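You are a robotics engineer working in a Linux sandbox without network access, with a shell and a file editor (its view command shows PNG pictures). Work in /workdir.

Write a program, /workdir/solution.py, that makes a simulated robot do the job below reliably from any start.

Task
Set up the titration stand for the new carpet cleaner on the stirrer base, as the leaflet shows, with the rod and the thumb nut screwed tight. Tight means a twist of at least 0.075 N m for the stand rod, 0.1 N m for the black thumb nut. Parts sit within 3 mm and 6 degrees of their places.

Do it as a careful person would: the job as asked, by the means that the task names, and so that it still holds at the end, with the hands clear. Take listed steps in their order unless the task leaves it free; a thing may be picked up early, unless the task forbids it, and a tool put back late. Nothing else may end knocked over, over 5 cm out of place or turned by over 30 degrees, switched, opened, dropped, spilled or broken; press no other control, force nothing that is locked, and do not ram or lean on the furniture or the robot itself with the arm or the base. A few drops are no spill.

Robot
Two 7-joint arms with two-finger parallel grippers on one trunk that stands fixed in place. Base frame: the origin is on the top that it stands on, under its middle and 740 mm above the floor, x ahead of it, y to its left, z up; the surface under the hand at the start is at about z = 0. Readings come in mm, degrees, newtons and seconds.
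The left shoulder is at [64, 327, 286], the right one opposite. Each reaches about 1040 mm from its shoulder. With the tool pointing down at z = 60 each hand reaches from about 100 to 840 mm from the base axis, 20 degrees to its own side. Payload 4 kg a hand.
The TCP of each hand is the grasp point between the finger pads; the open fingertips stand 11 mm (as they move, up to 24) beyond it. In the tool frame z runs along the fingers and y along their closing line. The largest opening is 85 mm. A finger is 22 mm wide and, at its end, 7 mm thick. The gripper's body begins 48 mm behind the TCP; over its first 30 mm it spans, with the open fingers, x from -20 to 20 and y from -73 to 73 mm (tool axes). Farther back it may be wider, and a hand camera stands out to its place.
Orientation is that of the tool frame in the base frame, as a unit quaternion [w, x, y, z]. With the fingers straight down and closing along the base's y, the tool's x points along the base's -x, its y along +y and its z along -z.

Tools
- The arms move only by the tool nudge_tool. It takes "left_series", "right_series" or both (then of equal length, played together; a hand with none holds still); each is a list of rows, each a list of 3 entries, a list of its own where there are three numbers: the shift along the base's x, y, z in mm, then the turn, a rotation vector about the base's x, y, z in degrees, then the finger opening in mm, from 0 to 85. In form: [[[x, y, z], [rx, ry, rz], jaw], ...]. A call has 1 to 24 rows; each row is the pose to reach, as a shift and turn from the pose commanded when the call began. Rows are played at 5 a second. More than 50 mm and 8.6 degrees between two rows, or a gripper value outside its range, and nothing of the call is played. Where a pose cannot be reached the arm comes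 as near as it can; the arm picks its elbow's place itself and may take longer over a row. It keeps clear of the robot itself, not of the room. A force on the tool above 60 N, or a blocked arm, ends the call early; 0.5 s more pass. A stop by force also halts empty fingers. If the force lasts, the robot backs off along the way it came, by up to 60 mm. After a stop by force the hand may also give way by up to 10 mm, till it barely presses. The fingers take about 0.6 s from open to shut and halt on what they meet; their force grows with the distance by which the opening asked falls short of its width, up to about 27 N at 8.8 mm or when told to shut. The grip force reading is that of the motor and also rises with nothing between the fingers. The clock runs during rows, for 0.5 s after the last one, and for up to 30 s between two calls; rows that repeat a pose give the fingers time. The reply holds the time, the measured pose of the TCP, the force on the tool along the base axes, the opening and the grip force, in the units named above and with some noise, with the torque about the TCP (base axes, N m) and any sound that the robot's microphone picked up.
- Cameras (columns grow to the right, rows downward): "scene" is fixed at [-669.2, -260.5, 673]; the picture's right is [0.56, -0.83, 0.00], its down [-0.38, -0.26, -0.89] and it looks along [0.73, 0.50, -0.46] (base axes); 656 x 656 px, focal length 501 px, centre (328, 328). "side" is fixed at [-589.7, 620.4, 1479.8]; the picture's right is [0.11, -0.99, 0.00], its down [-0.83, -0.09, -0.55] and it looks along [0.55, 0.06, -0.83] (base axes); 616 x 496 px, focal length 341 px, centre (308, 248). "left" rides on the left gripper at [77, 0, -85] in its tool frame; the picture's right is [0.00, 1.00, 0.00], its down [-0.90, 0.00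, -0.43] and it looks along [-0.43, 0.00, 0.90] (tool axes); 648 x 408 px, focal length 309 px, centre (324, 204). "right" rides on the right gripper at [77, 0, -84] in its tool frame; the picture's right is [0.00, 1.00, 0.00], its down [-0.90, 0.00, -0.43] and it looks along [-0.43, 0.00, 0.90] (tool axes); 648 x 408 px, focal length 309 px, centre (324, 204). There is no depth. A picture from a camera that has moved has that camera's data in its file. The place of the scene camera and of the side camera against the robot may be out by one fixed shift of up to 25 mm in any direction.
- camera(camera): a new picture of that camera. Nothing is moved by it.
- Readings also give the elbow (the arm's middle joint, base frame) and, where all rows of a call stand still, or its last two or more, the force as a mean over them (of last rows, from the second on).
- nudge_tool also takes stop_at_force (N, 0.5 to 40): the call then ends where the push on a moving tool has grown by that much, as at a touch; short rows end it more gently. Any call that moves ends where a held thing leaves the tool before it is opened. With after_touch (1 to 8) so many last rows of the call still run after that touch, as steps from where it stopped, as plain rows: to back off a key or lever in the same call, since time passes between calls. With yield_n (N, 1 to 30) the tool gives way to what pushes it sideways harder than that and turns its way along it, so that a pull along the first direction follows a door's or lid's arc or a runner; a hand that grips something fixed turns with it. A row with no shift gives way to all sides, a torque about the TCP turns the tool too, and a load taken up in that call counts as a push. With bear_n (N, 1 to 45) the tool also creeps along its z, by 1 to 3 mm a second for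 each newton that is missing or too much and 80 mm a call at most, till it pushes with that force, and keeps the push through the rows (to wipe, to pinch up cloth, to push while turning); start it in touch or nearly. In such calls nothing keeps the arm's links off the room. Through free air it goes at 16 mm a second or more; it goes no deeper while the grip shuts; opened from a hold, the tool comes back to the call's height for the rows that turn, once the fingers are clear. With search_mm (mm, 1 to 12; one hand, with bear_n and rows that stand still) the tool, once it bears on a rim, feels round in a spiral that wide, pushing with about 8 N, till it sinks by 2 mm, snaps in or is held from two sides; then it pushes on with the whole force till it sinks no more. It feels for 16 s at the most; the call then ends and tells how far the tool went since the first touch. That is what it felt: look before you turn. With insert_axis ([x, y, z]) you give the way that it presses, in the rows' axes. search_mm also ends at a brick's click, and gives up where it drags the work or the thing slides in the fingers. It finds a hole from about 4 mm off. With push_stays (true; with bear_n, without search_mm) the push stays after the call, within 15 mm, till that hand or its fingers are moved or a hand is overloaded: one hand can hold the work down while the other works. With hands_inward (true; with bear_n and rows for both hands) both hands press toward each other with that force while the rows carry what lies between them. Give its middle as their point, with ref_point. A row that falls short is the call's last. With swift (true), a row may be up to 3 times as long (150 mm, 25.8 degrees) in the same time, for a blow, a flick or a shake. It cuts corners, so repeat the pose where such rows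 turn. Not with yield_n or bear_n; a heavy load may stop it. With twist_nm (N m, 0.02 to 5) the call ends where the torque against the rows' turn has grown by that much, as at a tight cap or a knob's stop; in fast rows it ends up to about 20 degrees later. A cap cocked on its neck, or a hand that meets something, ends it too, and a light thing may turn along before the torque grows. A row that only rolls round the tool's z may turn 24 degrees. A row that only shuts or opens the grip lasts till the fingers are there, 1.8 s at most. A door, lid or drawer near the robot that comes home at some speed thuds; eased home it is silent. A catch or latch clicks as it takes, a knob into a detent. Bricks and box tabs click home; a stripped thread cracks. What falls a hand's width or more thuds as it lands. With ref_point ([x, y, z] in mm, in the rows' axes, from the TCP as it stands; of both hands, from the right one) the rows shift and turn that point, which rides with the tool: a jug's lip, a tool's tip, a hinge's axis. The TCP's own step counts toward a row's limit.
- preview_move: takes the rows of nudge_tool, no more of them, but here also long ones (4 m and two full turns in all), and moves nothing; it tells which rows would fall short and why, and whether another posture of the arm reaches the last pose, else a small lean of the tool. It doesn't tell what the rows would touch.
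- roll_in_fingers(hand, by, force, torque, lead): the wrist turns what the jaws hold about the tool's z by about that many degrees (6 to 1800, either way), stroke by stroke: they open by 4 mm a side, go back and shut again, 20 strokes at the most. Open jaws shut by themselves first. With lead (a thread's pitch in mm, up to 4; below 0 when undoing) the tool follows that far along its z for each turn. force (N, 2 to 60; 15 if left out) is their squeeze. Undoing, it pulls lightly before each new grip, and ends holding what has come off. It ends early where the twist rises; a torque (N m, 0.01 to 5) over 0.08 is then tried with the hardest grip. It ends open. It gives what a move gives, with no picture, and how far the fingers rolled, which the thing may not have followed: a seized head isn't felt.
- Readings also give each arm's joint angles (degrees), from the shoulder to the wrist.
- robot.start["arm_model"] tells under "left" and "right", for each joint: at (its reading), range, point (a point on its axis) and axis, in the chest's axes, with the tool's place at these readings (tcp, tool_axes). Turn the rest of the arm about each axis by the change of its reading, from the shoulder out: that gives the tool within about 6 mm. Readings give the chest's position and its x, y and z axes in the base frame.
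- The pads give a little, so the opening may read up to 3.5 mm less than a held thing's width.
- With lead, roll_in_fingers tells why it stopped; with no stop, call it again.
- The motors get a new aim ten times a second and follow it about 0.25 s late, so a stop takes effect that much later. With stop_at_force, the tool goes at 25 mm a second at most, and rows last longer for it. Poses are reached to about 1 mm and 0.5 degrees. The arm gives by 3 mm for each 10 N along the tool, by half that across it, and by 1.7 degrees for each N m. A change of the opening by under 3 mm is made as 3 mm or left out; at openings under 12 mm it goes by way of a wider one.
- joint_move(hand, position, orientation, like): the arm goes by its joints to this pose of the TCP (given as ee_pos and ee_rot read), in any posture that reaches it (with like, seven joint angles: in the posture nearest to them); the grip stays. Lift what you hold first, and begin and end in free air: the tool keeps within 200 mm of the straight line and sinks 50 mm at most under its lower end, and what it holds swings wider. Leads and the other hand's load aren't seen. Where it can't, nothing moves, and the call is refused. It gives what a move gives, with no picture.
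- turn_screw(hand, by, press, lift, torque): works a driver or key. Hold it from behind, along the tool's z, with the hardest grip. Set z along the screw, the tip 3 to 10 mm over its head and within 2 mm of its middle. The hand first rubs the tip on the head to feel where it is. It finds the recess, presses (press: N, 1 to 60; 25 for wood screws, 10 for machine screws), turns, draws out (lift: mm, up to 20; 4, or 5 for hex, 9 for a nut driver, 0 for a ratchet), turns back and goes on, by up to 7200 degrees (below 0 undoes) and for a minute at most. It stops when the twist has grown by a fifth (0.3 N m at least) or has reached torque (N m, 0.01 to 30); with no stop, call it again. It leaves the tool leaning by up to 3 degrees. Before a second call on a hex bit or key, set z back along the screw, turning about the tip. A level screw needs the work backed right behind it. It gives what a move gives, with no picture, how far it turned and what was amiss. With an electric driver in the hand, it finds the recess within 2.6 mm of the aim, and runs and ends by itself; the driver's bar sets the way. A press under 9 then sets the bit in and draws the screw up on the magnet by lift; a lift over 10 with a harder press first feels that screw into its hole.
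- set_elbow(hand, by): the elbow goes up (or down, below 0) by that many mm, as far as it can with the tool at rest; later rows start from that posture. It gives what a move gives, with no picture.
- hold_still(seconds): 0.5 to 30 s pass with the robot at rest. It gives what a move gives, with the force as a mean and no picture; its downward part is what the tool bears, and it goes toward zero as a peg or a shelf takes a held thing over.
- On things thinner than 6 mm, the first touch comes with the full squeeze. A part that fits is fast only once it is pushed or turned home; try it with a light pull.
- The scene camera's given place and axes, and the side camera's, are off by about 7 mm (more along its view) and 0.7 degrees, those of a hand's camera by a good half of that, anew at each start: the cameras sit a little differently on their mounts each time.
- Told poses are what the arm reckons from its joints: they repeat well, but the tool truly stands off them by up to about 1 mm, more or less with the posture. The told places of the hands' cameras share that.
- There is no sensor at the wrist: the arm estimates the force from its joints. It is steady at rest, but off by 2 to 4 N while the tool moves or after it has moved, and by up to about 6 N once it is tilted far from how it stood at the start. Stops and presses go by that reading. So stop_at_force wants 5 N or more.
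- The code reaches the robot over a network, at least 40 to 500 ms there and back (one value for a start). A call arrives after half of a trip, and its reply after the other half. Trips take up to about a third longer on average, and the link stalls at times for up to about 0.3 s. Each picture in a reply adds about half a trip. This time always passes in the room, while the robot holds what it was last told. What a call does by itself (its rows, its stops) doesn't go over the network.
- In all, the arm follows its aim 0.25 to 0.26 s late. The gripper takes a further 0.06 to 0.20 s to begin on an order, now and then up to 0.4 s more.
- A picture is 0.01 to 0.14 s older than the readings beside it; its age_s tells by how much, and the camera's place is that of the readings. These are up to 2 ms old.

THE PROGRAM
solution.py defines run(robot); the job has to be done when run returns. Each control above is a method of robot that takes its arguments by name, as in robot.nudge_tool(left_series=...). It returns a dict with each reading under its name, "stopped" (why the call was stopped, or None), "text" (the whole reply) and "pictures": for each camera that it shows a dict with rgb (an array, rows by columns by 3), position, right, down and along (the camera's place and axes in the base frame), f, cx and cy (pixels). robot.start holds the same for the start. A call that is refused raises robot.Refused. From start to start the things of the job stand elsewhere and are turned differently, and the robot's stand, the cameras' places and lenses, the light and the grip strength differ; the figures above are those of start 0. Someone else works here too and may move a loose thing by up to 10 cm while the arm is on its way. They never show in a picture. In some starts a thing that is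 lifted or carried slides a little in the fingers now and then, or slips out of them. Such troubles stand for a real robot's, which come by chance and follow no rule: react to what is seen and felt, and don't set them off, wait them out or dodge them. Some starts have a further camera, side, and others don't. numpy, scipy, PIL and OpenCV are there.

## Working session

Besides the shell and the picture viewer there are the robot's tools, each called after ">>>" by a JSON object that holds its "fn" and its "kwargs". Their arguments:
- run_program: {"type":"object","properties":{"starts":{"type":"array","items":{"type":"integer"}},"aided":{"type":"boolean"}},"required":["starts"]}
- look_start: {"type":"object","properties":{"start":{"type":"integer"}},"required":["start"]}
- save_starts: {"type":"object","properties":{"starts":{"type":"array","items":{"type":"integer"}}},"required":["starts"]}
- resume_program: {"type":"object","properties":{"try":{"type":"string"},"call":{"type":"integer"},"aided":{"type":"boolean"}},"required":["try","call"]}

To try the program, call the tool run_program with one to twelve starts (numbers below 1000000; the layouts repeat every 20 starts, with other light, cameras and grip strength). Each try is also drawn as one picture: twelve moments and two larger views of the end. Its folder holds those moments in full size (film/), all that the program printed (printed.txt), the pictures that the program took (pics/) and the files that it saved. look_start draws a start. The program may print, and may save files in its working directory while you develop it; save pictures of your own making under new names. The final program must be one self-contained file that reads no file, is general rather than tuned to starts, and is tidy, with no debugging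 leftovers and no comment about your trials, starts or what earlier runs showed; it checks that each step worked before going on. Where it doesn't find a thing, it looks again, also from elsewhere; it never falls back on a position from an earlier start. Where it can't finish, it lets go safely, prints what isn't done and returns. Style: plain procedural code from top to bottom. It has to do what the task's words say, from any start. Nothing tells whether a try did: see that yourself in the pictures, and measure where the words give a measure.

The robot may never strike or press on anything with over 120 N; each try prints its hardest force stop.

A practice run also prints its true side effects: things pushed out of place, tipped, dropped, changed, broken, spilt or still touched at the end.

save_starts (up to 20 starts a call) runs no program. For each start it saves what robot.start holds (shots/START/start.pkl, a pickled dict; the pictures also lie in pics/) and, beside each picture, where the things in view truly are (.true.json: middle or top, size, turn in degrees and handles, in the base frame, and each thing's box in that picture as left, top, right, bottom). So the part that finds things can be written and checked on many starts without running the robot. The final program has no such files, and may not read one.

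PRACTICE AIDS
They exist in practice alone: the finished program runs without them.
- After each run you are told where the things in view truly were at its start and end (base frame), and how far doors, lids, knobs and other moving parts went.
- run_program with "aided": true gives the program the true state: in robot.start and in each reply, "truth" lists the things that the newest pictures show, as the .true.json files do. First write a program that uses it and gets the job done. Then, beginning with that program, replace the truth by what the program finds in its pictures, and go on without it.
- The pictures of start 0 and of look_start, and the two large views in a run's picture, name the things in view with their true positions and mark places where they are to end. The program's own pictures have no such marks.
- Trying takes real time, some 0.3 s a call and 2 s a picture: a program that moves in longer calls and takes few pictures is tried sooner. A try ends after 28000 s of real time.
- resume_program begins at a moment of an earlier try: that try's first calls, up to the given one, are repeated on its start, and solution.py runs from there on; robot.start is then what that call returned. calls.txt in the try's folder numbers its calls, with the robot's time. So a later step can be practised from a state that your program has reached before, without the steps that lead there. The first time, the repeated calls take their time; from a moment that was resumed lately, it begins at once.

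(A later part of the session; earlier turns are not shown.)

```bash
cd /workdir; cat dev/src/10_shapes.py dev/src/20_kit.py dev/src/30_body.py
```

```text
"""Set up the titration stand on the stirrer base, as the leaflet shows.

Lengths are in mm, angles in degrees, poses are 4 x 4 matrices in the robot's base frame.
A thing's own frame has its origin under its middle, with z up. The stand's frame has x to
the right and y to the back, as seen from the front of the stirrer base.
"""
import heapq

import cv2
import numpy as np
from scipy.spatial.transform import Rotation

HANDS = ("left", "right")
UP = np.array([0.0, 0.0, 1.0])


class Trouble(Exception):
    """A step did not work out."""


# ---------------------------------------------------------------- poses and solids

def turn(axis, angle):
    """Pose (or poses) turned about axis 0, 1 or 2."""
    a = np.radians(angle)
    pose = np.zeros(np.shape(a) + (4, 4)) + np.eye(4)
    i, j = (axis + 1) % 3, (axis + 2) % 3
    pose[..., i, i] = pose[..., j, j] = np.cos(a)
    pose[..., j, i] = np.sin(a)
    pose[..., i, j] = -np.sin(a)
    return pose


def at(x=0.0, y=0.0, z=0.0, yaw=0.0):
    pose = turn(2, yaw)
    pose[:3, 3] = x, y, z
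    return pose


def offset(change):
    """The pose for a shift and a rotation vector."""
    pose = at(*change[:3])
    pose[:3, :3] = cv2.Rodrigues(np.radians(np.array(change[3:6], float)))[0]
    return pose


def raised(pose, height):
    return at(z=height) @ pose


def apply(pose, points):
    return np.asarray(points, float) @ np.swapaxes(pose[..., :3, :3], -1, -2) + (
        pose[:3, 3] if pose.ndim == 2 else pose[..., None, :3, 3])


def heading(pose):
    return np.degrees(np.arctan2(pose[1, 0], pose[0, 0]))


def is_lying(pose):
    return bool(pose[2, 2] < 0.7)


def wrapped(angles):
    return (angles + 180) % 360 - 180


def step_between(start, end):
    """The shift and the rotation vector that lead from one pose to another."""
    return end[:3, 3] - start[:3, 3], Rotation.from_matrix(end[:3, :3] @ start[:3, :3].T).as_rotvec(degrees=True)


def apart(one, another):
    """The distance and the angle between two poses."""
    return np.linalg.norm(step_between(one, another), axis=1)


def unit(vectors):
    return vectors / (np.linalg.norm(vectors, axis=-1, keepdims=True) + 1e-9)


def box(width, depth, bottom, top, x=0.0, y=0.0, corner=0.0, wall=0.0):
    """A solid: its centre's pose, half sizes, corner radius and, for a tube, wall thickness."""
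    return at(x, y, (bottom + top) / 2), np.array([width, depth, top - bottom]) / 2, corner, wall


def cylinder(radius, bottom, top, x=0.0, y=0.0, wall=0.0):
    return box(2 * radius, 2 * radius, bottom, top, x, y, radius, wall)


def link(start, end, radius):
    """A cylinder between two points."""
    start, end = np.asarray(start, float), np.asarray(end, float)
    pose = at(*start)
    pose[:3, :3] = Rotation.align_vectors([unit(end - start)], [UP])[0].as_matrix()
    return placed(pose, [cylinder(radius, 0, np.linalg.norm(end - start))])[0]


def placed(pose, solids):
    return [(pose @ solid[0],) + solid[1:] for solid in solids]


def distance(points, solids, limit=100.0):
    """Signed distance from each point to the nearest solid, up to the limit."""
    flat = points.reshape(-1, 3)
    nearest = np.full(len(flat), limit)
    low, high = flat.min(0) - limit, flat.max(0) + limit
    for pose, half, corner, wall in solids:
        reach = np.abs(pose[:3, :3]) @ half
        if np.any(pose[:3, 3] + reach < low) or np.any(pose[:3, 3] - reach > high):
            continue
        x, y, z = np.abs(pose[:3, :3].T @ (flat - pose[:3, 3]).T) - (half - [corner, corner, 0])[:, None]
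        side = np.sqrt(np.maximum(x, 0) ** 2 + np.maximum(y, 0) ** 2) + np.minimum(np.maximum(x, y), 0) - corner
        if wall:
            side = np.abs(side + wall / 2) - wall / 2
        outside = np.sqrt(np.maximum(side, 0) ** 2 + np.maximum(z, 0) ** 2)
        np.minimum(nearest, outside + np.minimum(np.maximum(side, z), 0), out=nearest)
    return nearest.reshape(points.shape[:-1])


def clearance(poses, balls, solids):
    """Least gap between the solids and the balls (x, y, z, radius), for each pose of the balls."""
    return (distance(apply(poses, balls[:, :3]), solids) - balls[:, 3]).min(-1)


def balls_of(solids):
    """Balls that roughly fill the solids."""
    balls = []
    for pose, half, _, _ in solids:
        radius = min(half.min(), 12.0)
        steps = [np.linspace(radius - h, h - radius, int(np.ceil((h - radius) / max(radius, 6))) + 1) for h in half]
        centres = apply(pose, np.stack(np.meshgrid(*steps), -1).reshape(-1, 3))
        balls.append(np.c_[centres, np.full(len(centres), radius)])
    return np.vstack(balls)


# ---------------------------------------------------------------- the kit

ROD_Y, RING_Y, BURETTE_Y = 70.35, -19.9, -1.7
CUP_X, CUP_Y = 58.0, -62.9
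DECK = 45.0
RACK_TOP = 94.0
ROOM_BEHIND = 400.0
THREAD = 6.0        # how far over its seat a screwed part stands before it is turned

STAND = [box(160, 190, 0, DECK),
         cylinder(35, DECK, DECK + 13, y=RING_Y, wall=5),
         cylinder(17.1, DECK, DECK + 17, CUP_X, CUP_Y, wall=3),
         cylinder(17.1, DECK, DECK + 17, -CUP_X, CUP_Y, wall=3),
         cylinder(3, DECK, 151, y=29.1),
         cylinder(3, DECK, DECK + 13, y=ROD_Y),
         box(26, 14, 8, 36, 50, -102)]
RACK = [box(260, 40, 0, RACK_TOP), box(260, 60, 0, 6)]
LEAFLET = [box(420, 193, 0, 6, y=96.5)] + placed(turn(0, -27.0), [box(420, 120, 0, 297, y=60)])

# For each part, in the leaflet's order:
#   solids; width between the fingers; grips, as (y, z) in the part, the best first;
#   lying: the grip for when it has fallen over, if another;
#   closing: the directions in which the fingers may close, if not any;
#   seat: its place on the stand; on: the part that carries it, if not the stand itself;
#   same: the turns about its z that leave it looking the same, if not any;
#   slot: its place in the rack; torque: how hard it is screwed down.
PARTS = {
    "stand rod": dict(
        solids=[cylinder(6, 0, 157), cylinder(3, 157, 182)], width=12, grips=[(0, 137)], lying=(0, 105),
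        seat=at(0, ROD_Y, DECK), slot=at(-100, 0, 6), torque=0.11),
    "long red spacer": dict(
        solids=[cylinder(11.9, 0, 81.3)], width=23.5, grips=[(0, 68)], seat=at(0, ROD_Y, DECK)),
    "beaker": dict(
        solids=[cylinder(30, 0, 81, wall=2)], width=60, grips=[(0, 70)],
        closing=np.array([0, 1, 2, 5, 6, 7, 8, 9, 12, 13]) * 360 / 14, seat=at(0, RING_Y, DECK), same=(0,)),
    "stir bar": dict(
        solids=[box(29, 8, 0, 8, corner=4)], width=8, grips=[(0, 4)],
        closing=(0, 180), seat=at(0, RING_Y, DECK + 4), same=(0, 180)),
    "electrode head": dict(
        solids=[box(58.2, 135.3, 0, 20.3)], width=58, grips=[(26, 10), (12, 10), (0, 10), (-15, 10)],
        closing=(90, 270), seat=at(0, 18.75, 126), same=(0,)),
    "temperature probe": dict(
        solids=[cylinder(2, 0, 82), cylinder(6.7, 82, 120.5), cylinder(3.6, 120.5, 128.7)], width=14, grips=[(0, 108)],
        seat=at(15.6, -28.8, 66), on="electrode head", slot=at(100, 0, 14)),
    "pH electrode": dict(
        solids=[cylinder(6, 0, 85), cylinder(8.6, 85, 123), cylinder(4.8, 123, 134)], width=17.6, grips=[(0, 112)],
        seat=at(-14.3, -28.3, 62), on="electrode head", slot=at(50, 0, 10)),
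    "short black spacer": dict(
        solids=[cylinder(11.9, 0, 49)], width=23.5, grips=[(0, 36)], seat=at(0, ROD_Y, 146)),
    "burette": dict(
        solids=[cylinder(3, 0, 37), cylinder(7.4, 37, 55), cylinder(10.1, 77.7, 84.6), box(3.9, 12, 40, 49, y=12.3),
                cylinder(5.9, 55, 164)], width=12, grips=[(0, 146)],
        seat=at(0, BURETTE_Y, 110), on="electrode head", same=(0,), slot=at(-50, 0, 58)),
    "burette arm": dict(
        solids=[box(30, 102, 0, 12)], width=30, grips=[(0, 6), (14, 6), (-14, 6), (28, 6), (-28, 6)],
        closing=(90, 270), seat=at(0, 34.35, 195), on="electrode head", same=(0, 180)),
    "thumb nut": dict(
        solids=[cylinder(14.9, 0, 20.2)], width=29.5, grips=[(0, 18), (0, 25)], lying=(0, 16),
        seat=at(0, ROD_Y, 207), torque=0.14),
    "funnel": dict(
        solids=[cylinder(3, 0, 20), cylinder(11, 20, 39), cylinder(18.2, 38.6, 48.1)], width=36, grips=[(0, 44)],
        seat=at(0, BURETTE_Y, 254), on="electrode head", slot=at(0, 0, 74)),
    "yellow vial": dict(
        solids=[cylinder(12.5, 1, 46.7), cylinder(11.5, 52.7, 66)], width=25, grips=[(0, 48)],
        seat=at(CUP_X, CUP_Y, DECK), same=(0,)),
    "green vial": dict(
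        solids=[cylinder(12.5, 1, 46.7), cylinder(11.5, 52.7, 66)], width=25, grips=[(0, 48)],
        seat=at(-CUP_X, CUP_Y, DECK), same=(0,)),
}
VIALS = ["yellow vial", "green vial"]
SHAPES = {"stand": STAND, "rack": RACK, "leaflet": LEAFLET, **{name: part["solids"] for name, part in PARTS.items()}}

# What the program knows at the moment.
world = {}      # name -> pose of each thing that has been found and is not in a hand
seated = []     # the parts that are on the stand
lost = []       # the things that have to be looked for; their poses are only guesses
mishaps = []    # hand and tool pose of each grip that has gone wrong
state = {}      # the robot, its last readings, and for each hand its aim, jaw, load and calibration


def height_of(name):
    return max(pose[2, 3] + half[2] for pose, half, _, _ in SHAPES[name])


def seat_of(name):
    carrier = PARTS[name].get("on")
    if carrier in seated:
        return world[carrier] @ np.linalg.inv(PARTS[carrier]["seat"]) @ PARTS[name]["seat"]
    return world["stand"] @ PARTS[name]["seat"]


def turned_like(name, pose, model):
    """Of the poses in which a part looks the same, the one that is turned most like the model."""
    yaw = heading(np.linalg.inv(pose) @ model)
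    return pose @ turn(2, min(PARTS[name].get("same", [yaw]), key=lambda same: abs(wrapped(same - yaw))))
# ---------------------------------------------------------------- the robot's body

SHOULDER = {"left": np.array([60.0, 330.0, 286.0]), "right": np.array([60.0, -330.0, 286.0])}
SIGNS = {"left": np.array([-1, 1, 1, 1, 1, 1, 1]), "right": np.array([1, 1, -1, 1, -1, 1, -1])}
UPPER_ARM, FOREARM, WRIST = 420.8, 314.4, 309.5
LOWEST = np.array([-175, -126, -175, 2, -175, -117, -175])
HIGHEST = np.array([175, 126, 175, 145, 175, 117, 175])
SWIVELS = np.array([0.0, -15, 15, -30, 30, -50, 50])
DOWN = turn(1, 180.0)
CAMERA = np.array([77.0, 0.0, -85.0])

TABLE = [box(4000, 4000, -100, 0)]
TRUNK = [cylinder(50.5, 0, 46), box(68, 68, 46, 88, corner=8), box(204, 54, 88, 105, x=-28, corner=7),
         link([0, 0, 110], [-165, 0, 840], 20), cylinder(70, 820, 1200, x=-160)]
TRUNK += [cylinder(52, 0, 340, *SHOULDER[hand][:2]) for hand in HANDS]
PALM = np.array(
    [(x, y, -60, 12) for x in (-8, 8) for y in (-26, -9, 9, 26)]
    + [(0, y, -84, 24) for y in (-30, 0, 30)]
    + [(0, 0, -z, 40) for z in (120, 150, 185, 225, 265)]
    + [(-45, y, -z, 14) for y in (-6, 6) for z in (96, 111)]
    + [(x, y, -z, 12) for x in (73, 90) for y in (-6, 6) for z in (94, 107)] + [(55, 0, -120, 18)]
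    + [(x, y, -155, 18) for x in (42, 66) for y in (-29, 0, 29)], float)


def finger_reach(opening):
    """How far the fingertips stand beyond the TCP."""
    return np.sqrt(57.15 ** 2 - (opening / 2 - 5.5) ** 2) - 32.85


def fingers(opening):
    """Balls that fill both fingers with their linkages, in the tool's frame."""
    tip, inner = finger_reach(opening), opening / 2
    balls = [(x, inner + 3.5, tip - back, 3.5) for x in (-7.5, 0, 7.5) for back in (3.5, 10, 17)]
    balls += [(x, inner + 6, tip - back, 6) for x in (-6, 6) for back in (25, 34)]
    for share in np.linspace(0, 1, 4):
        y, z = (1 - share) * np.array([inner + 21, tip - 52]) + share * np.array([56 + opening / 12, -72])
        balls += [(-9, y, z, 10), (9, y, z, 10)]
    return np.vstack([balls, np.array(balls) * [1, -1, 1, 1]])


def forward(hand, joints):
    """Elbow, wrist and tool pose for joint angles (one set or many)."""
    angles = np.moveaxis(np.asarray(joints, float) * SIGNS[hand], -1, 0)
    elbow = at(*SHOULDER[hand]) @ turn(2, angles[0]) @ turn(1, angles[1]) @ turn(2, angles[2]) @ at(z=UPPER_ARM)
    wrist = elbow @ turn(1, angles[3]) @ at(z=FOREARM)
    tool = wrist @ turn(2, angles[4]) @ turn(1, angles[5]) @ turn(2, angles[6]) @ at(z=WRIST, yaw=180)
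    return elbow[..., :3, 3], wrist[..., :3, 3], tool


def zyz_angles(frames):
    first = np.arctan2(frames[..., 1, 2], frames[..., 0, 2])
    second = np.arccos(np.clip(frames[..., 2, 2], -1, 1))
    third = np.arctan2(frames[..., 2, 1], -frames[..., 2, 0])
    return np.degrees(np.stack([first, second, third], -1))


def postures(hand, poses, swivels=SWIVELS):
    """Joint angles for tool poses, for each swivel of the elbow away from straight up."""
    poses = poses[..., None, :, :]
    wrist = poses[..., :3, 3] - WRIST * poses[..., :3, 2] - SHOULDER[hand]
    span = np.linalg.norm(wrist, axis=-1, keepdims=True)
    along = wrist / span
    above = unit(UP - along * along[..., 2:])
    swivel = np.radians(swivels)[:, None] + 1e-4
    out = above * np.cos(swivel) + np.cross(along, above) * np.sin(swivel)
    cosine = np.clip((UPPER_ARM ** 2 + span ** 2 - FOREARM ** 2) / (2 * UPPER_ARM * span), -1, 1)
    upper = along * cosine + out * np.sqrt(1 - cosine ** 2)
    lower = unit(wrist - UPPER_ARM * upper)
    hinge = np.cross(out, along)
    shoulder = zyz_angles(np.stack([np.cross(hinge, upper), hinge, upper], -1))
    shoulder = np.where(np.abs(shoulder[..., 2:]) > 90, wrapped(shoulder * [1, -1, 1] + 180 * np.array([1, 0, 1])), shoulder)
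    bend = np.degrees(np.arccos(np.clip((upper * lower).sum(-1, keepdims=True), -1, 1)))
    forearm = np.stack([np.cross(hinge, lower), hinge, lower], -2)
    return np.concatenate([shoulder, bend, zyz_angles(forearm @ poses[..., :3, :3] * [-1, -1, 1])], -1) * SIGNS[hand]


def arm_gap(hand, joints, balls, solids):
    """Least gap from the arm's links to the solids, and from the hand to its own upper arm."""
    elbow, wrist, tool = forward(hand, joints)
    upper = SHOULDER[hand] + (elbow - SHOULDER[hand])[..., None, :] * np.linspace(0.45, 1, 5)[:, None]
    lower = elbow[..., None, :] + (wrist - elbow)[..., None, :] * np.linspace(0.2, 1, 5)[:, None]
    gap = distance(np.concatenate([upper, lower], -2), solids, 200.0).min(-1) - 58
    points = apply(tool, balls[:, :3]) - SHOULDER[hand]
    axis = unit(elbow - SHOULDER[hand])[..., None, :]
    points = points - axis * np.clip((points * axis).sum(-1, keepdims=True), 0, UPPER_ARM)
    return np.minimum(gap, (np.linalg.norm(points, axis=-1) - balls[:, 3]).min(-1) - 55)


def posture_costs(hand, poses, solids):
    """How awkward each posture is: near a limit, elbow swung out, or close to something."""
    joints = postures(hand, poses)
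    room = np.minimum(joints - LOWEST, HIGHEST - joints) - [5, 5, 5, 0, 5, 5, 12]
    room[..., 3] = np.minimum(joints[..., 3] - 18, 143 - joints[..., 3])
    cost = np.exp(-np.maximum(room, 0) / 7).sum(-1) * 2 + (SWIVELS / 35) ** 2 + (joints[..., 6] / 220) ** 2
    usable = room.min(-1) > 0
    if usable.any():
        gap = arm_gap(hand, joints[usable], PALM[::2], solids)
        cost[usable] += np.where(gap > 12, 3 * np.exp(-np.maximum(gap, 0) / 35), np.inf)
    return joints, np.where(usable, cost, np.inf)


def other(hand):
    return HANDS[hand == "left"]


def arm_solids(hand, joints):
    elbow, wrist, tool = forward(hand, joints)
    return [link(SHOULDER[hand], elbow + 45 * unit(elbow - SHOULDER[hand]), 58),
            link(elbow, wrist + 45 * unit(wrist - elbow), 55)] + placed(
        tool, [cylinder(50, -WRIST, -100), box(160, 150, -175, -45, x=22), box(44, 150, -45, 25)])


def obstacles(without=()):
    """The solids of the trunk, the wall and everything on the table."""
    solids = list(TRUNK)
    if "stand" in world:
        solids += placed(world["stand"], [box(4000, 400, 0, 2000, y=ROOM_BEHIND + 200)])
    for name, pose in world.items():
        if name not in without:
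            solids += placed(pose, SHAPES[name])
    return solids
```

```bash
cd /workdir; cat dev/src/40_move.py dev/src/50_plan.py dev/src/55_looks.py
```

```text
# ---------------------------------------------------------------- moving

CLUTTER = 85.0      # no loose part stands higher than this


def measured(hand):
    readings = state["readings"]
    w, x, y, z = readings[hand + "_ee_rot"]
    pose = at(*(readings[hand + "_ee_pos"] + state[hand]["shift"]))
    pose[:3, :3] = Rotation.from_quat([x, y, z, w]).as_matrix()
    return pose


def joints_of(hand):
    return np.array(state["readings"][hand + "_joint angles"])


def opening_of(hand):
    return state["readings"][hand + "_opening"]


def check_arrival(hand, goal):
    off, askew = apart(measured(hand), goal)
    if state["readings"]["stopped"] or off > 4 or askew > 3:
        state[hand]["aim"] = measured(hand)
        note("  arrival", hand, off, askew, state["readings"]["stopped"], state["readings"]["text"][:400])  # dev
        raise Trouble(f"the {hand} hand did not get where it was sent")
    state[hand]["aim"] = goal


def slide(hand, goal, jaw=None, step=40.0, hold=0, force=None):
    """Move in a straight line. With a force the move ends at a touch; tells whether it did."""
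    arm = state[hand]
    arm["jaw"] = arm["jaw"] if jaw is None else float(jaw)
    shift, twist = step_between(arm["aim"], goal)
    count = int(np.ceil(max(np.linalg.norm(shift) / step, np.linalg.norm(twist) / 8.4, 1)))
    if count + hold > 24:
        part_way = arm["aim"] @ offset(np.r_[shift @ arm["aim"][:3, :3], twist @ arm["aim"][:3, :3]] * 20 / count)
        return slide(hand, part_way, step=step * 1.001, force=force) or slide(hand, goal, None, step, hold, force)
    shares = list(np.arange(1, count + 1) / count) + [1.0] * hold
    rows = [[(shift * share).tolist(), (twist * share).tolist(), arm["jaw"]] for share in shares]
    options = {} if force is None else {"stop_at_force": force}
    state["readings"] = state["robot"].nudge_tool(**{hand + "_series": rows}, **options)
    left = (goal[:3, 3] - measured(hand)[:3, 3]) @ unit(shift)
    if force is not None and (state["readings"]["stopped"] or left > 3):
        arm["aim"] = at(*(-left * unit(shift))) @ goal if state["readings"]["stopped"] else goal
        if apart(arm["aim"], measured(hand))[0] > 1.2 and state["readings"]["stopped"]:
            arm["aim"] = measured(hand)
        return True
    check_arrival(hand, goal)
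    return False


def rise(hand, height, step=25.0):
    slide(hand, raised(state[hand]["aim"], height), step=step)


def set_jaw(hand, opening, hold=1):
    slide(hand, state[hand]["aim"], jaw=opening, hold=hold)


def hand_balls(hand):
    """Balls that fill the hand and what it holds, in the tool's frame."""
    balls = [PALM, fingers(max(opening_of(hand), 0))]
    if state[hand]["load"]:
        name, pose = state[hand]["load"]
        balls.append(balls_of(placed(pose, SHAPES[name])))
    return np.vstack(balls)


def surroundings(hand):
    return obstacles() + arm_solids(other(hand), joints_of(other(hand)))


def is_free(hand, start, end, balls, solids, needs):
    """Whether the arm stays clear on the direct way between two postures.

    Near each end the gaps may be as small as they are there; they must grow with the distance.
    """
    corners = apply(forward(hand, np.linspace(start, end, 9))[2], [[0, 0, 100], [100, 0, -90]])
    length = np.linalg.norm(np.diff(corners, axis=0), axis=-1).max(-1).sum()
    joints = np.linspace(start, end, int(length / 14) + 2)
    gaps = gaps_at(hand, joints, balls, solids)
    way = np.linspace(0, length, len(joints))[:, None] * 0.1
    return np.all(gaps >= np.minimum(needs[2], np.minimum(needs[0] + way, needs[1] + way[::-1]) - 3))


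def gaps_at(hand, joints, balls, solids):
    """For each posture: the hand's gap to the solids, the arm's, and the hand's height over the clutter."""
    tools = forward(hand, joints)[2]
    lowest = (apply(tools, balls[:, :3])[..., 2] - balls[:, 3]).min(-1)
    return np.stack([clearance(tools, balls, solids), arm_gap(hand, joints, PALM[::2], solids),
                     lowest - state["clutter"]], -1)


def route(hand, target, margin):
    """Postures that lead to the target posture through free air, or None."""
    solids, balls = surroundings(hand), hand_balls(hand)
    nodes = np.array([joints_of(hand), target])
    wanted = np.array([margin, margin, 15.0])
    vias = []
    for joints in nodes:
        tool = forward(hand, joints)[2]
        inward = unit((SHOULDER[hand] - tool[:3, 3]) * [1, 1, 0])
        vias += [at(*(inward * back + UP * up)) @ tool for up, back in ((60, 0), (140, 0), (230, 0), (140, 120), (260, 120))]
        facing = at(*SHOULDER[hand][:2], 0, np.degrees(np.arctan2(-inward[1], -inward[0])))
        roll = np.clip(joints[6] * SIGNS[hand][6], -150, 150)
        vias += [facing @ at(out, 0, up, 180) @ DOWN @ turn(2, roll) for out, up in ((250, 440), (340, 510))]
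    joints, costs = posture_costs(hand, np.array(vias), solids)
    vias = joints[np.arange(len(vias)), costs.argmin(-1)][np.isfinite(costs.min(-1))]
    if len(vias):
        nodes = np.vstack([nodes, vias[np.all(gaps_at(hand, vias, balls, solids) > 0.6 * wanted, axis=-1)]])
    gaps = gaps_at(hand, nodes, balls, solids)
    effort = np.linalg.norm((nodes[:, None] - nodes) * [1, 1, 0.6, 1, 0.4, 0.4, 0.3], axis=-1) + 20 * (1 - np.eye(len(nodes)))
    queue, reached = [(0.0, 0.0, [0])], set()
    while queue:
        _, spent, path = heapq.heappop(queue)
        here = path[-1]
        if here in reached or (here and not is_free(
                hand, nodes[path[-2]], nodes[here], balls, solids, (gaps[path[-2]], gaps[here], wanted))):
            continue
        if here == 1:
            return nodes[path]
        reached.add(here)
        for onward in set(range(len(nodes))) - reached:
            total = spent + effort[here, onward]
            heapq.heappush(queue, (total + effort[onward, 1], total, path + [onward]))
    return None


def swing(hand, start, end, goal):
    """Go by the joints, in halves where the tool would stray far from the straight line."""
    points = forward(hand, np.linspace(start, end, 9))[2][:, :3, 3]
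    stray = np.linalg.norm(points - np.linspace(points[0], points[-1], 9), axis=1).max()
    if stray > 130 or points[:, 2].min() < points[[0, -1], 2].min() - 25:
        middle = (start + end) / 2
        swing(hand, start, middle, forward(hand, middle)[2])
        swing(hand, middle, end, goal)
        return
    x, y, z, w = Rotation.from_matrix(goal[:3, :3]).as_quat().tolist()
    try:
        state["readings"] = state["robot"].joint_move(
            hand=hand, position=(goal[:3, 3] - state[hand]["shift"]).tolist(), orientation=[w, x, y, z], like=end.tolist())
    except state["robot"].Refused as refusal:
        raise Trouble(f"the {hand} arm cannot move there: {refusal}") from None
    check_arrival(hand, goal)


def travel(hand, goal, swivel=None):
    """Bring the tool to a pose through free air."""
    if swivel is None:
        joints, costs = posture_costs(hand, goal[None], surroundings(hand))
        if not np.isfinite(costs.min()):
            raise Trouble(f"a place is out of the {hand} hand's reach")
        swivel = SWIVELS[costs.argmin()]
    for margin in (30.0, 18.0, 10.0):
        path = route(hand, postures(hand, goal, np.array([swivel]))[0], margin)
        if path is not None:
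            break
    else:
        raise Trouble(f"the {hand} arm finds no free way")
    for i in range(1, len(path)):
        swing(hand, path[i - 1], path[i], goal if i == len(path) - 1 else forward(hand, path[i])[2])


def near_shoulder(hand, bearing, out, up, lean=0.0, roll=0.0):
    """A tool pose on a bearing from the shoulder; unrolled, the camera is on the far side."""
    return at(*SHOULDER[hand][:2], 0, bearing) @ at(out, 0, up) @ turn(1, -lean) @ turn(2, 180 + roll) @ DOWN


def bearing_to(hand, pose):
    x, y = pose[:2, 3] - SHOULDER[hand][:2]
    return np.degrees(np.arctan2(y, x))


def rest_pose(hand):
    """Where a hand waits: swung outward from the stand, as far as the wall allows."""
    outward = 1 if hand == "left" else -1
    for away in range(0, 140, 5):
        pose = near_shoulder(hand, bearing_to(hand, world["stand"]) + outward * away, 270, 400)
        if (np.linalg.inv(world["stand"]) @ pose)[1, 3] > ROOM_BEHIND - 150:
            break
    return pose


def park(hand):
    pose = rest_pose(hand)
    if np.linalg.norm(measured(hand)[:3, 3] - pose[:3, 3]) > 30:
        travel(hand, pose, 0.0)


def draw_in(hand):
    """Lift the hand and bring it close to its shoulder."""
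    rise(hand, max(0.0, 380 - state[hand]["aim"][2, 3]))
    close = state[hand]["aim"].copy()
    close[:3, 3] = near_shoulder(hand, bearing_to(hand, close), 250, 400)[:3, 3]
    slide(hand, close)




# ---------------------------------------------------------------- choosing grips

TILTS = np.array([0.0] + [side * tilt for tilt in (6, 12, 18, 24, 36, 48, 60, 72, 84) for side in (1, -1)])
YAWS = np.arange(0.0, 360, 15)
BAR_DROP = 40.0     # the fingers reach no deeper into the beaker


def grip_on(width, point, yaw, tilt, pose=np.eye(4)):
    """The tool's pose in a part's frame, drawn back far enough for the fingertips to clear what the part rests on."""
    level = apply(pose, [0, *point])[2] - (0.0 if is_lying(pose) else pose[2, 3])
    slant = abs(np.arccos(min(pose[2, 2], 1.0)) - np.radians(abs(tilt)))
    depth = np.clip((level - 1.8 - 11 * np.sin(slant)) / max(np.cos(slant), 0.1), -3, 12)
    return at(0, *point, yaw) @ turn(1, -tilt) @ DOWN @ at(z=depth - finger_reach(width))


def free_height(name, pose, solids):
    """How far a part must be over this pose to be clear of everything on its way up."""
    heights = np.arange(20.0, 320, 5)
    gaps = clearance(np.array([raised(pose, h) for h in heights]), balls_of(SHAPES[name]), solids)
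    tight = np.nonzero(gaps < 6)[0]
    return max(40.0, heights[tight[-1]] + 16) if len(tight) else 40.0


def stroke_costs(poses, width, opening, height, solids, own):
    """For each hand, the cost of each tool pose with the straight way up from it, and the best swivel."""
    jaws = np.vstack([fingers(width), fingers(opening)])
    level_jaws = (np.abs(poses[..., 2, 1]) < 0.1) & (poses[..., 2, 2] < 0) & (clearance(poses, jaws, TABLE) > 1)
    gap = np.where(level_jaws, clearance(poses, PALM, TABLE + own), 0)
    for level in np.arange(0, height + 12, 12):
        free = gap > 1.5
        if free.any():
            gap[free] = np.minimum(gap[free], clearance(raised(poses[free], level), np.vstack([PALM, jaws]), solids))
    free = gap > 1.5
    costs, swivels = {}, {}
    for hand in HANDS:
        costs[hand], swivels[hand] = np.full(gap.shape, np.inf), np.zeros(gap.shape)
        if free.any():
            around = solids + arm_solids(other(hand), postures(other(hand), rest_pose(other(hand)))[0])
            low_joints, low = posture_costs(hand, poses[free], around)
            high_joints, high = posture_costs(hand, raised(poses[free], height), around)
            cost = np.where(np.abs(high_joints - low_joints)[..., 4:].max(-1) < 60, (low + high) / 2, np.inf)
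            costs[hand][free] = cost.min(-1) + 10 * np.exp(-gap[free] / 4) + np.exp(-gap[free] / 15)
            for pose in [pose for user, pose in mishaps if user == hand]:
                costs[hand] += 3 * np.exp(-(((poses - pose)[..., :3, :] / [0.6, 0.6, 0.6, 40]) ** 2).sum((-1, -2)))
            swivels[hand][free] = SWIVELS[cost.argmin(-1)]
    return costs, swivels


def plan_move(name, goal, same, without=None):
    """Choose the hand and the grip with which a part goes from where it is to the goal, or give None."""
    part, start = PARTS[name], world[name]
    solids, width = obstacles(without=[name, without]), part["width"]
    yaws, points = np.array(part.get("closing", YAWS), float), part["grips"]
    if is_lying(start):
        yaws, points = YAWS + np.round(np.degrees(np.arctan2(start[2, 1], start[2, 0]))), [part.get("lying", points[0])]
    turned = (yaws[None, :] - yaws[:, None]) % 360
    allowed = np.where(np.isin(turned, same), 0, np.inf) if same else 0
    top = apply(start, balls_of(part["solids"])[:, :3])[:, 2].max() + 12
    over_top = height_of(name) - points[0][1]
    grip_level = apply(start, [0, *points[0]])[2]
    above = max(top + 45, CLUTTER + 30) - grip_level
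    lift = max(free_height(name, start, solids), above, CLUTTER + 15 - start[2, 3])
    hover = max(free_height(name, goal, solids), over_top + 45, CLUTTER + 15 - goal[2, 3])
    leaning = (TILTS / (11 if name == "stir bar" else 46)) ** 2 + (TILTS != 0) * 0.5
    best = dict(cost=np.inf)
    for rank, point in enumerate(points):
        grips = np.array([[grip_on(width, point, yaw, tilt, start) for yaw in yaws] for tilt in TILTS])
        puts = stroke_costs(goal @ grips, width, width + 8, hover, solids, placed(goal, part["solids"]))
        for spare, penalty in ((18, 1.5 * rank), (8, 1.5 * rank + 2)):
            if best["cost"] < penalty + 3:
                continue
            picks = stroke_costs(start @ grips, width, width + spare, lift, solids, placed(start, part["solids"]))
            slant = (np.degrees(np.arccos(-(start @ grips)[..., 2, 2].clip(-1, 1))) / 28) ** 2 + leaning[:, None] + penalty
            for hand in HANDS:
                total = (picks[0][hand] + slant)[:, :, None] + puts[0][hand][:, None, :] + allowed
                t, i, j = np.unravel_index(total.argmin(), total.shape)
                if total[t, i, j] < best["cost"]:
                    best = dict(cost=total[t, i, j], hand=hand, point=point, grip=grips[t, i], turn=turned[i, j],
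                                opening=width + spare, low=top + 15 - grip_level, above=above, lift=lift,
                                hover=hover, swivels=(picks[1][hand][t, i], puts[1][hand][t, j]))
                    best["tilt"] = TILTS[t]  # dev
    return best if np.isfinite(best["cost"]) else None


def plan_to_seat(name, without=None):
    goal = raised(seat_of(name), BAR_DROP if name == "stir bar" else 0)
    return plan_move(name, goal, PARTS[name].get("same"), without)


def free_places(name):
    """Places on the table beside the stand with room all round, the roomiest first."""
    places = np.array([world["stand"] @ at(x, y) for x in range(-400, 251, 50) for y in range(-200, 151, 50)])
    room = np.minimum(distance(places[:, :3, 3] + 30 * UP, obstacles(without=[name]), 130.0),
                      distance(places[:, :3, 3] + 150 * UP, obstacles(without=[name]), 130.0))
    far = np.linalg.norm(places[:, :2, 3] - world["stand"][:2, 3], axis=1)
    return places[np.argsort(far / 12 - room)[:6]]


def resting_places(name):
    """Where a part can be set down for a while: upright in its slot, or on the table."""
    if "slot" in PARTS[name]:
        return [world["rack"] @ PARTS[name]["slot"]]
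    return list(free_places(name))


def plan_making_way(name):
    """With no grip that leads to the seat: a move of the part itself, or of a neighbour, to another place."""
    loose = {name} | {thing for thing in LOOSE if thing not in seated}
    for mover in sorted(loose, key=lambda thing: apart(world[thing], world[name])[0])[:4]:
        if mover == name or plan_to_seat(name, without=mover):
            for place in resting_places(mover):
                plan = apart(place, world[mover])[0] > 20 and plan_move(mover, place, None)
                if plan:
                    return mover, plan, place
    raise Trouble(f"no grip on the {name} was found")


# ---------------------------------------------------------------- how the things look

def rim(solid, level=1):
    """The closed line round a solid's top (level 1) or bottom (level -1)."""
    pose, half, corner, _ = solid
    angles = np.radians(np.arange(2.5, 363, 5))
    out = np.c_[np.cos(angles), np.sin(angles)]
    return apply(pose, np.c_[np.sign(out) * (half[:2] - corner) + out * corner, np.full(len(out), level * half[2])])


def circle(radius, z, x=0.0, y=0.0):
    return rim(cylinder(radius, z, z, x, y))


def row(x, y, z, count=8):
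    """Points on a line; each coordinate is one value or a pair for the two ends."""
    return np.stack([np.linspace(*np.resize(value, 2), count) for value in (x, y, z)], -1)


def arc(radius, z, first, last, bulge=0.0):
    """Points on an arc round the z axis, which may bulge out into a spout on the x axis."""
    angles = np.arange(first, last + 1, 2.5)
    radius = radius + bulge * np.clip(1 - np.abs(angles) / 21, 0, 1)
    return np.c_[radius * np.cos(np.radians(angles)), radius * np.sin(np.radians(angles)), np.full(len(angles), z)]


# Brightness, red over green and blue over green (logarithms, against the table's), and how far each may stray.
COLOURS = {
    "table": ((0, 0, 0), (0.6, 0.1, 0.08)),
    "white": ((0.85, 0.18, 0.07), (0.35, 0.14, 0.18)),
    "grey": ((0.35, 0.16, 0.13), (0.3, 0.1, 0.1)),
    "plain": ((0.3, 0.17, 0.07), (1.5, 0.2, 0.2)),
    "dark": ((-0.65, 0.19, 0.11), (0.65, 0.11, 0.12)),
    "red": ((-0.1, 0.95, -0.07), (0.7, 0.42, 0.3)),
    "orange": ((0, 0.75, -0.65), (0.7, 0.3, 0.35)),
    "yellow": ((0.4, 0.3, -0.85), (0.6, 0.25, 0.55)),
    "green": ((0.1, -0.62, -0.4), (0.7, 0.4, 0.28)),
    "blue": ((0, -0.19, 0.33), (0.7, 0.18, 0.17)),
    "navy": ((-0.3, 0.1, 0.65), (0.7, 0.2, 0.35)),
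}


def vial_look(colour):
    return dict(spots=[(colour, 1, circle(7, 66)), (colour, -0.5, circle(17, 66))], fallen=(90, colour, 55, 64),
                mark=[("plain", weight, np.vstack([arc(12.5, z, first, last) for z in (23, 25.5, 28, 30.5, 33)]))
                      for weight, first, last in ((1.4, -160, -20), (-2.2, -17.5, 197.5))])


# For each thing: spots where a colour is expected (weight above 0) or ruled out (below 0), all points of
# a spot at one height; edges besides those of its solids; and solids, where it looks unlike its shape.
# A round part may have a mark, spots that tell how it is turned about its axis; fallen gives the angle
# at which it lies on the table, and a colour with the stretch of the axis that has it.
LOOKS = {
    "stand": dict(
        spots=[("white", 0.25, rim(box(140, 170, DECK, DECK, corner=70))), ("dark", 0.25, circle(32.3, 57, y=RING_Y)),
               ("yellow", 0.3, circle(15.3, 60, CUP_X, CUP_Y)), ("green", 0.3, circle(15.3, 60, -CUP_X, CUP_Y))],
        solids=[box(159.3, 189.1, 4.3, 44.1), cylinder(35, 46, 57, y=RING_Y, wall=5.4), cylinder(2.95, 46, 148.8, y=29.1),
                cylinder(17.35, 46, 60.8, CUP_X, CUP_Y, wall=4.1), cylinder(17.35, 46, 60.8, -CUP_X, CUP_Y, wall=4.1)],
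        lines=[circle(29.6, 57, y=RING_Y), circle(13.2, 60.8, CUP_X, CUP_Y), circle(13.2, 60.8, -CUP_X, CUP_Y)]),
    "rack": dict(
        spots=[("grey", 0.25, row((-120, 120), y, RACK_TOP, 16)) for y in (-15, 15)]
        + [("blue", 0.25, circle(12, 120)), ("navy", 0.2, circle(4, 115, 50)), ("orange", 0.2, circle(3, 115, 100))],
        solids=[box(260, 40, 86, RACK_TOP), RACK[1]]),
    "leaflet": dict(
        spots=[("white", 0.5, row((-205, 205), 11, 10)), ("white", -0.4, row((-205, 205), -4, 10))]
        + [("white", weight, row(x, (25, 45), 50)) for x, weight in ((-218, -0.2), (-202, 0.25), (202, 0.25), (218, -0.2))],
        solids=[], lines=list(apply(turn(0, -27.0), [row(-210, 0, (0, 297)), row(210, 0, (0, 297)), row((-210, 210), 0, 0)]))),
    "stand rod": dict(
        spots=[("table", weight, circle(radius, z)) for z in (30, 150) for weight, radius in ((-0.5, 3), (0.6, 14))],
        fallen=(90, "plain", 5, 150)),
    "long red spacer": dict(
        spots=[("red", 0.7, circle(9.3, 81)), ("red", 0.3, circle(4, 40)), ("red", -0.5, circle(17, 81))],
        lines=[circle(6.6, 81.3)], fallen=(90, "red", 5, 76)),
    "beaker": dict(
        spots=[("glint", 1, circle(29.9, 80)), ("glint", 0.5, circle(26, 2)),
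               ("glint", -0.6, circle(37, 80)), ("glint", -0.6, circle(23, 80))],
        solids=[], lines=[arc(29.9, 80.3, -180, 180, 4.7), circle(26.1, 2)], fallen=(88, "plain", 5, 76),
        mark=[("glint", 1, arc(29.9, 80.3, -12.5, 12.5, 4.7)), ("glint", -1, arc(29.9, 80.3, -12.5, 12.5))]),
    "stir bar": dict(
        spots=[("white", 1, row((-11, 11), 0, 5)), ("white", -1, rim(box(42, 19, 5, 5, corner=9.5)))],
        solids=[], lines=[np.c_[[15.2, 9.5, -9.5, -15.2, -15.2, -9.5, 9.5, 15.2, 15.2],
                                [0.9, 2.8, 2.8, 0.9, -0.9, -2.8, -2.8, -0.9, 0.9], np.full(9, 4.0)]]),
    "electrode head": dict(
        spots=[("white", 1, rim(box(50, 127, 20, 20))), ("white", -0.6, rim(box(70, 147, 20, 20))),
               ("white", -0.15, circle(3, 20, 0, 51.6)), ("white", -0.15, circle(7.5, 20, -14.3, -47))],
        lines=[circle(radius, 20.3, x, y) for radius, x, y in (
            (6.4, 0, 51.6), (3.3, 0, 10.5), (7.8, 0, -20.5), (10.1, -14.3, -47), (6.3, 15.6, -47.55))]),
    "temperature probe": dict(fallen=(90, "orange", 86, 116)),
    "pH electrode": dict(fallen=(88, "navy", 89, 119)),
    "short black spacer": dict(
        spots=[("dark", 0.7, circle(8, 49)), ("dark", 0.3, circle(6, 15)), ("dark", -0.7, circle(16.5, 49))],
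        lines=[circle(6.6, 49)], fallen=(90, "dark", 5, 44)),
    "burette": dict(fallen=(92, "green", 40, 52), mark=[("green", 1, row(0, (10, 17), 44.5)), ("green", -1, row(0, (21, 24), 44.5))]),
    "burette arm": dict(
        spots=[("white", 1, rim(box(23, 95, 12, 12))), ("white", -0.6, rim(box(40, 112, 12, 12))),
               ("white", -0.2, circle(3, 12, 0, 36)), ("white", -0.2, circle(3, 12, 0, -36))],
        lines=[circle(7.35, 12, 0, 36), circle(7.35, 12, 0, -36)]),
    "thumb nut": dict(
        spots=[("dark", 1, circle(11, 20)), ("dark", -0.8, circle(20, 20))],
        solids=[cylinder(14.9, 6, 20.2), cylinder(10.5, 0, 6)], lines=[circle(3.5, 20.2)], fallen=(90, "dark", 4, 16)),
    "funnel": dict(
        solids=[cylinder(18.2, 38.6, 48.1), cylinder(3, 0, 18)], lines=[circle(16.5, 48.1)], fallen=(67, "blue", 15, 42)),
    "yellow vial": vial_look("yellow"),
    "green vial": vial_look("green"),
}
# The parts whose outline does not show how they are turned about their axis.
ROUND = [name for name, part in PARTS.items() if "same" not in part] + VIALS
MOUNT_FREEDOM = (3, 3, 5, 0.4, 0.4, 0.4)
FLAT = (8, 8, 0, 0, 0, 8)
WIDE, NARROW = (9, 6, 4, 2.5, 1.5), (4, 3, 2, 1.5)
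SURE = 0.3
```

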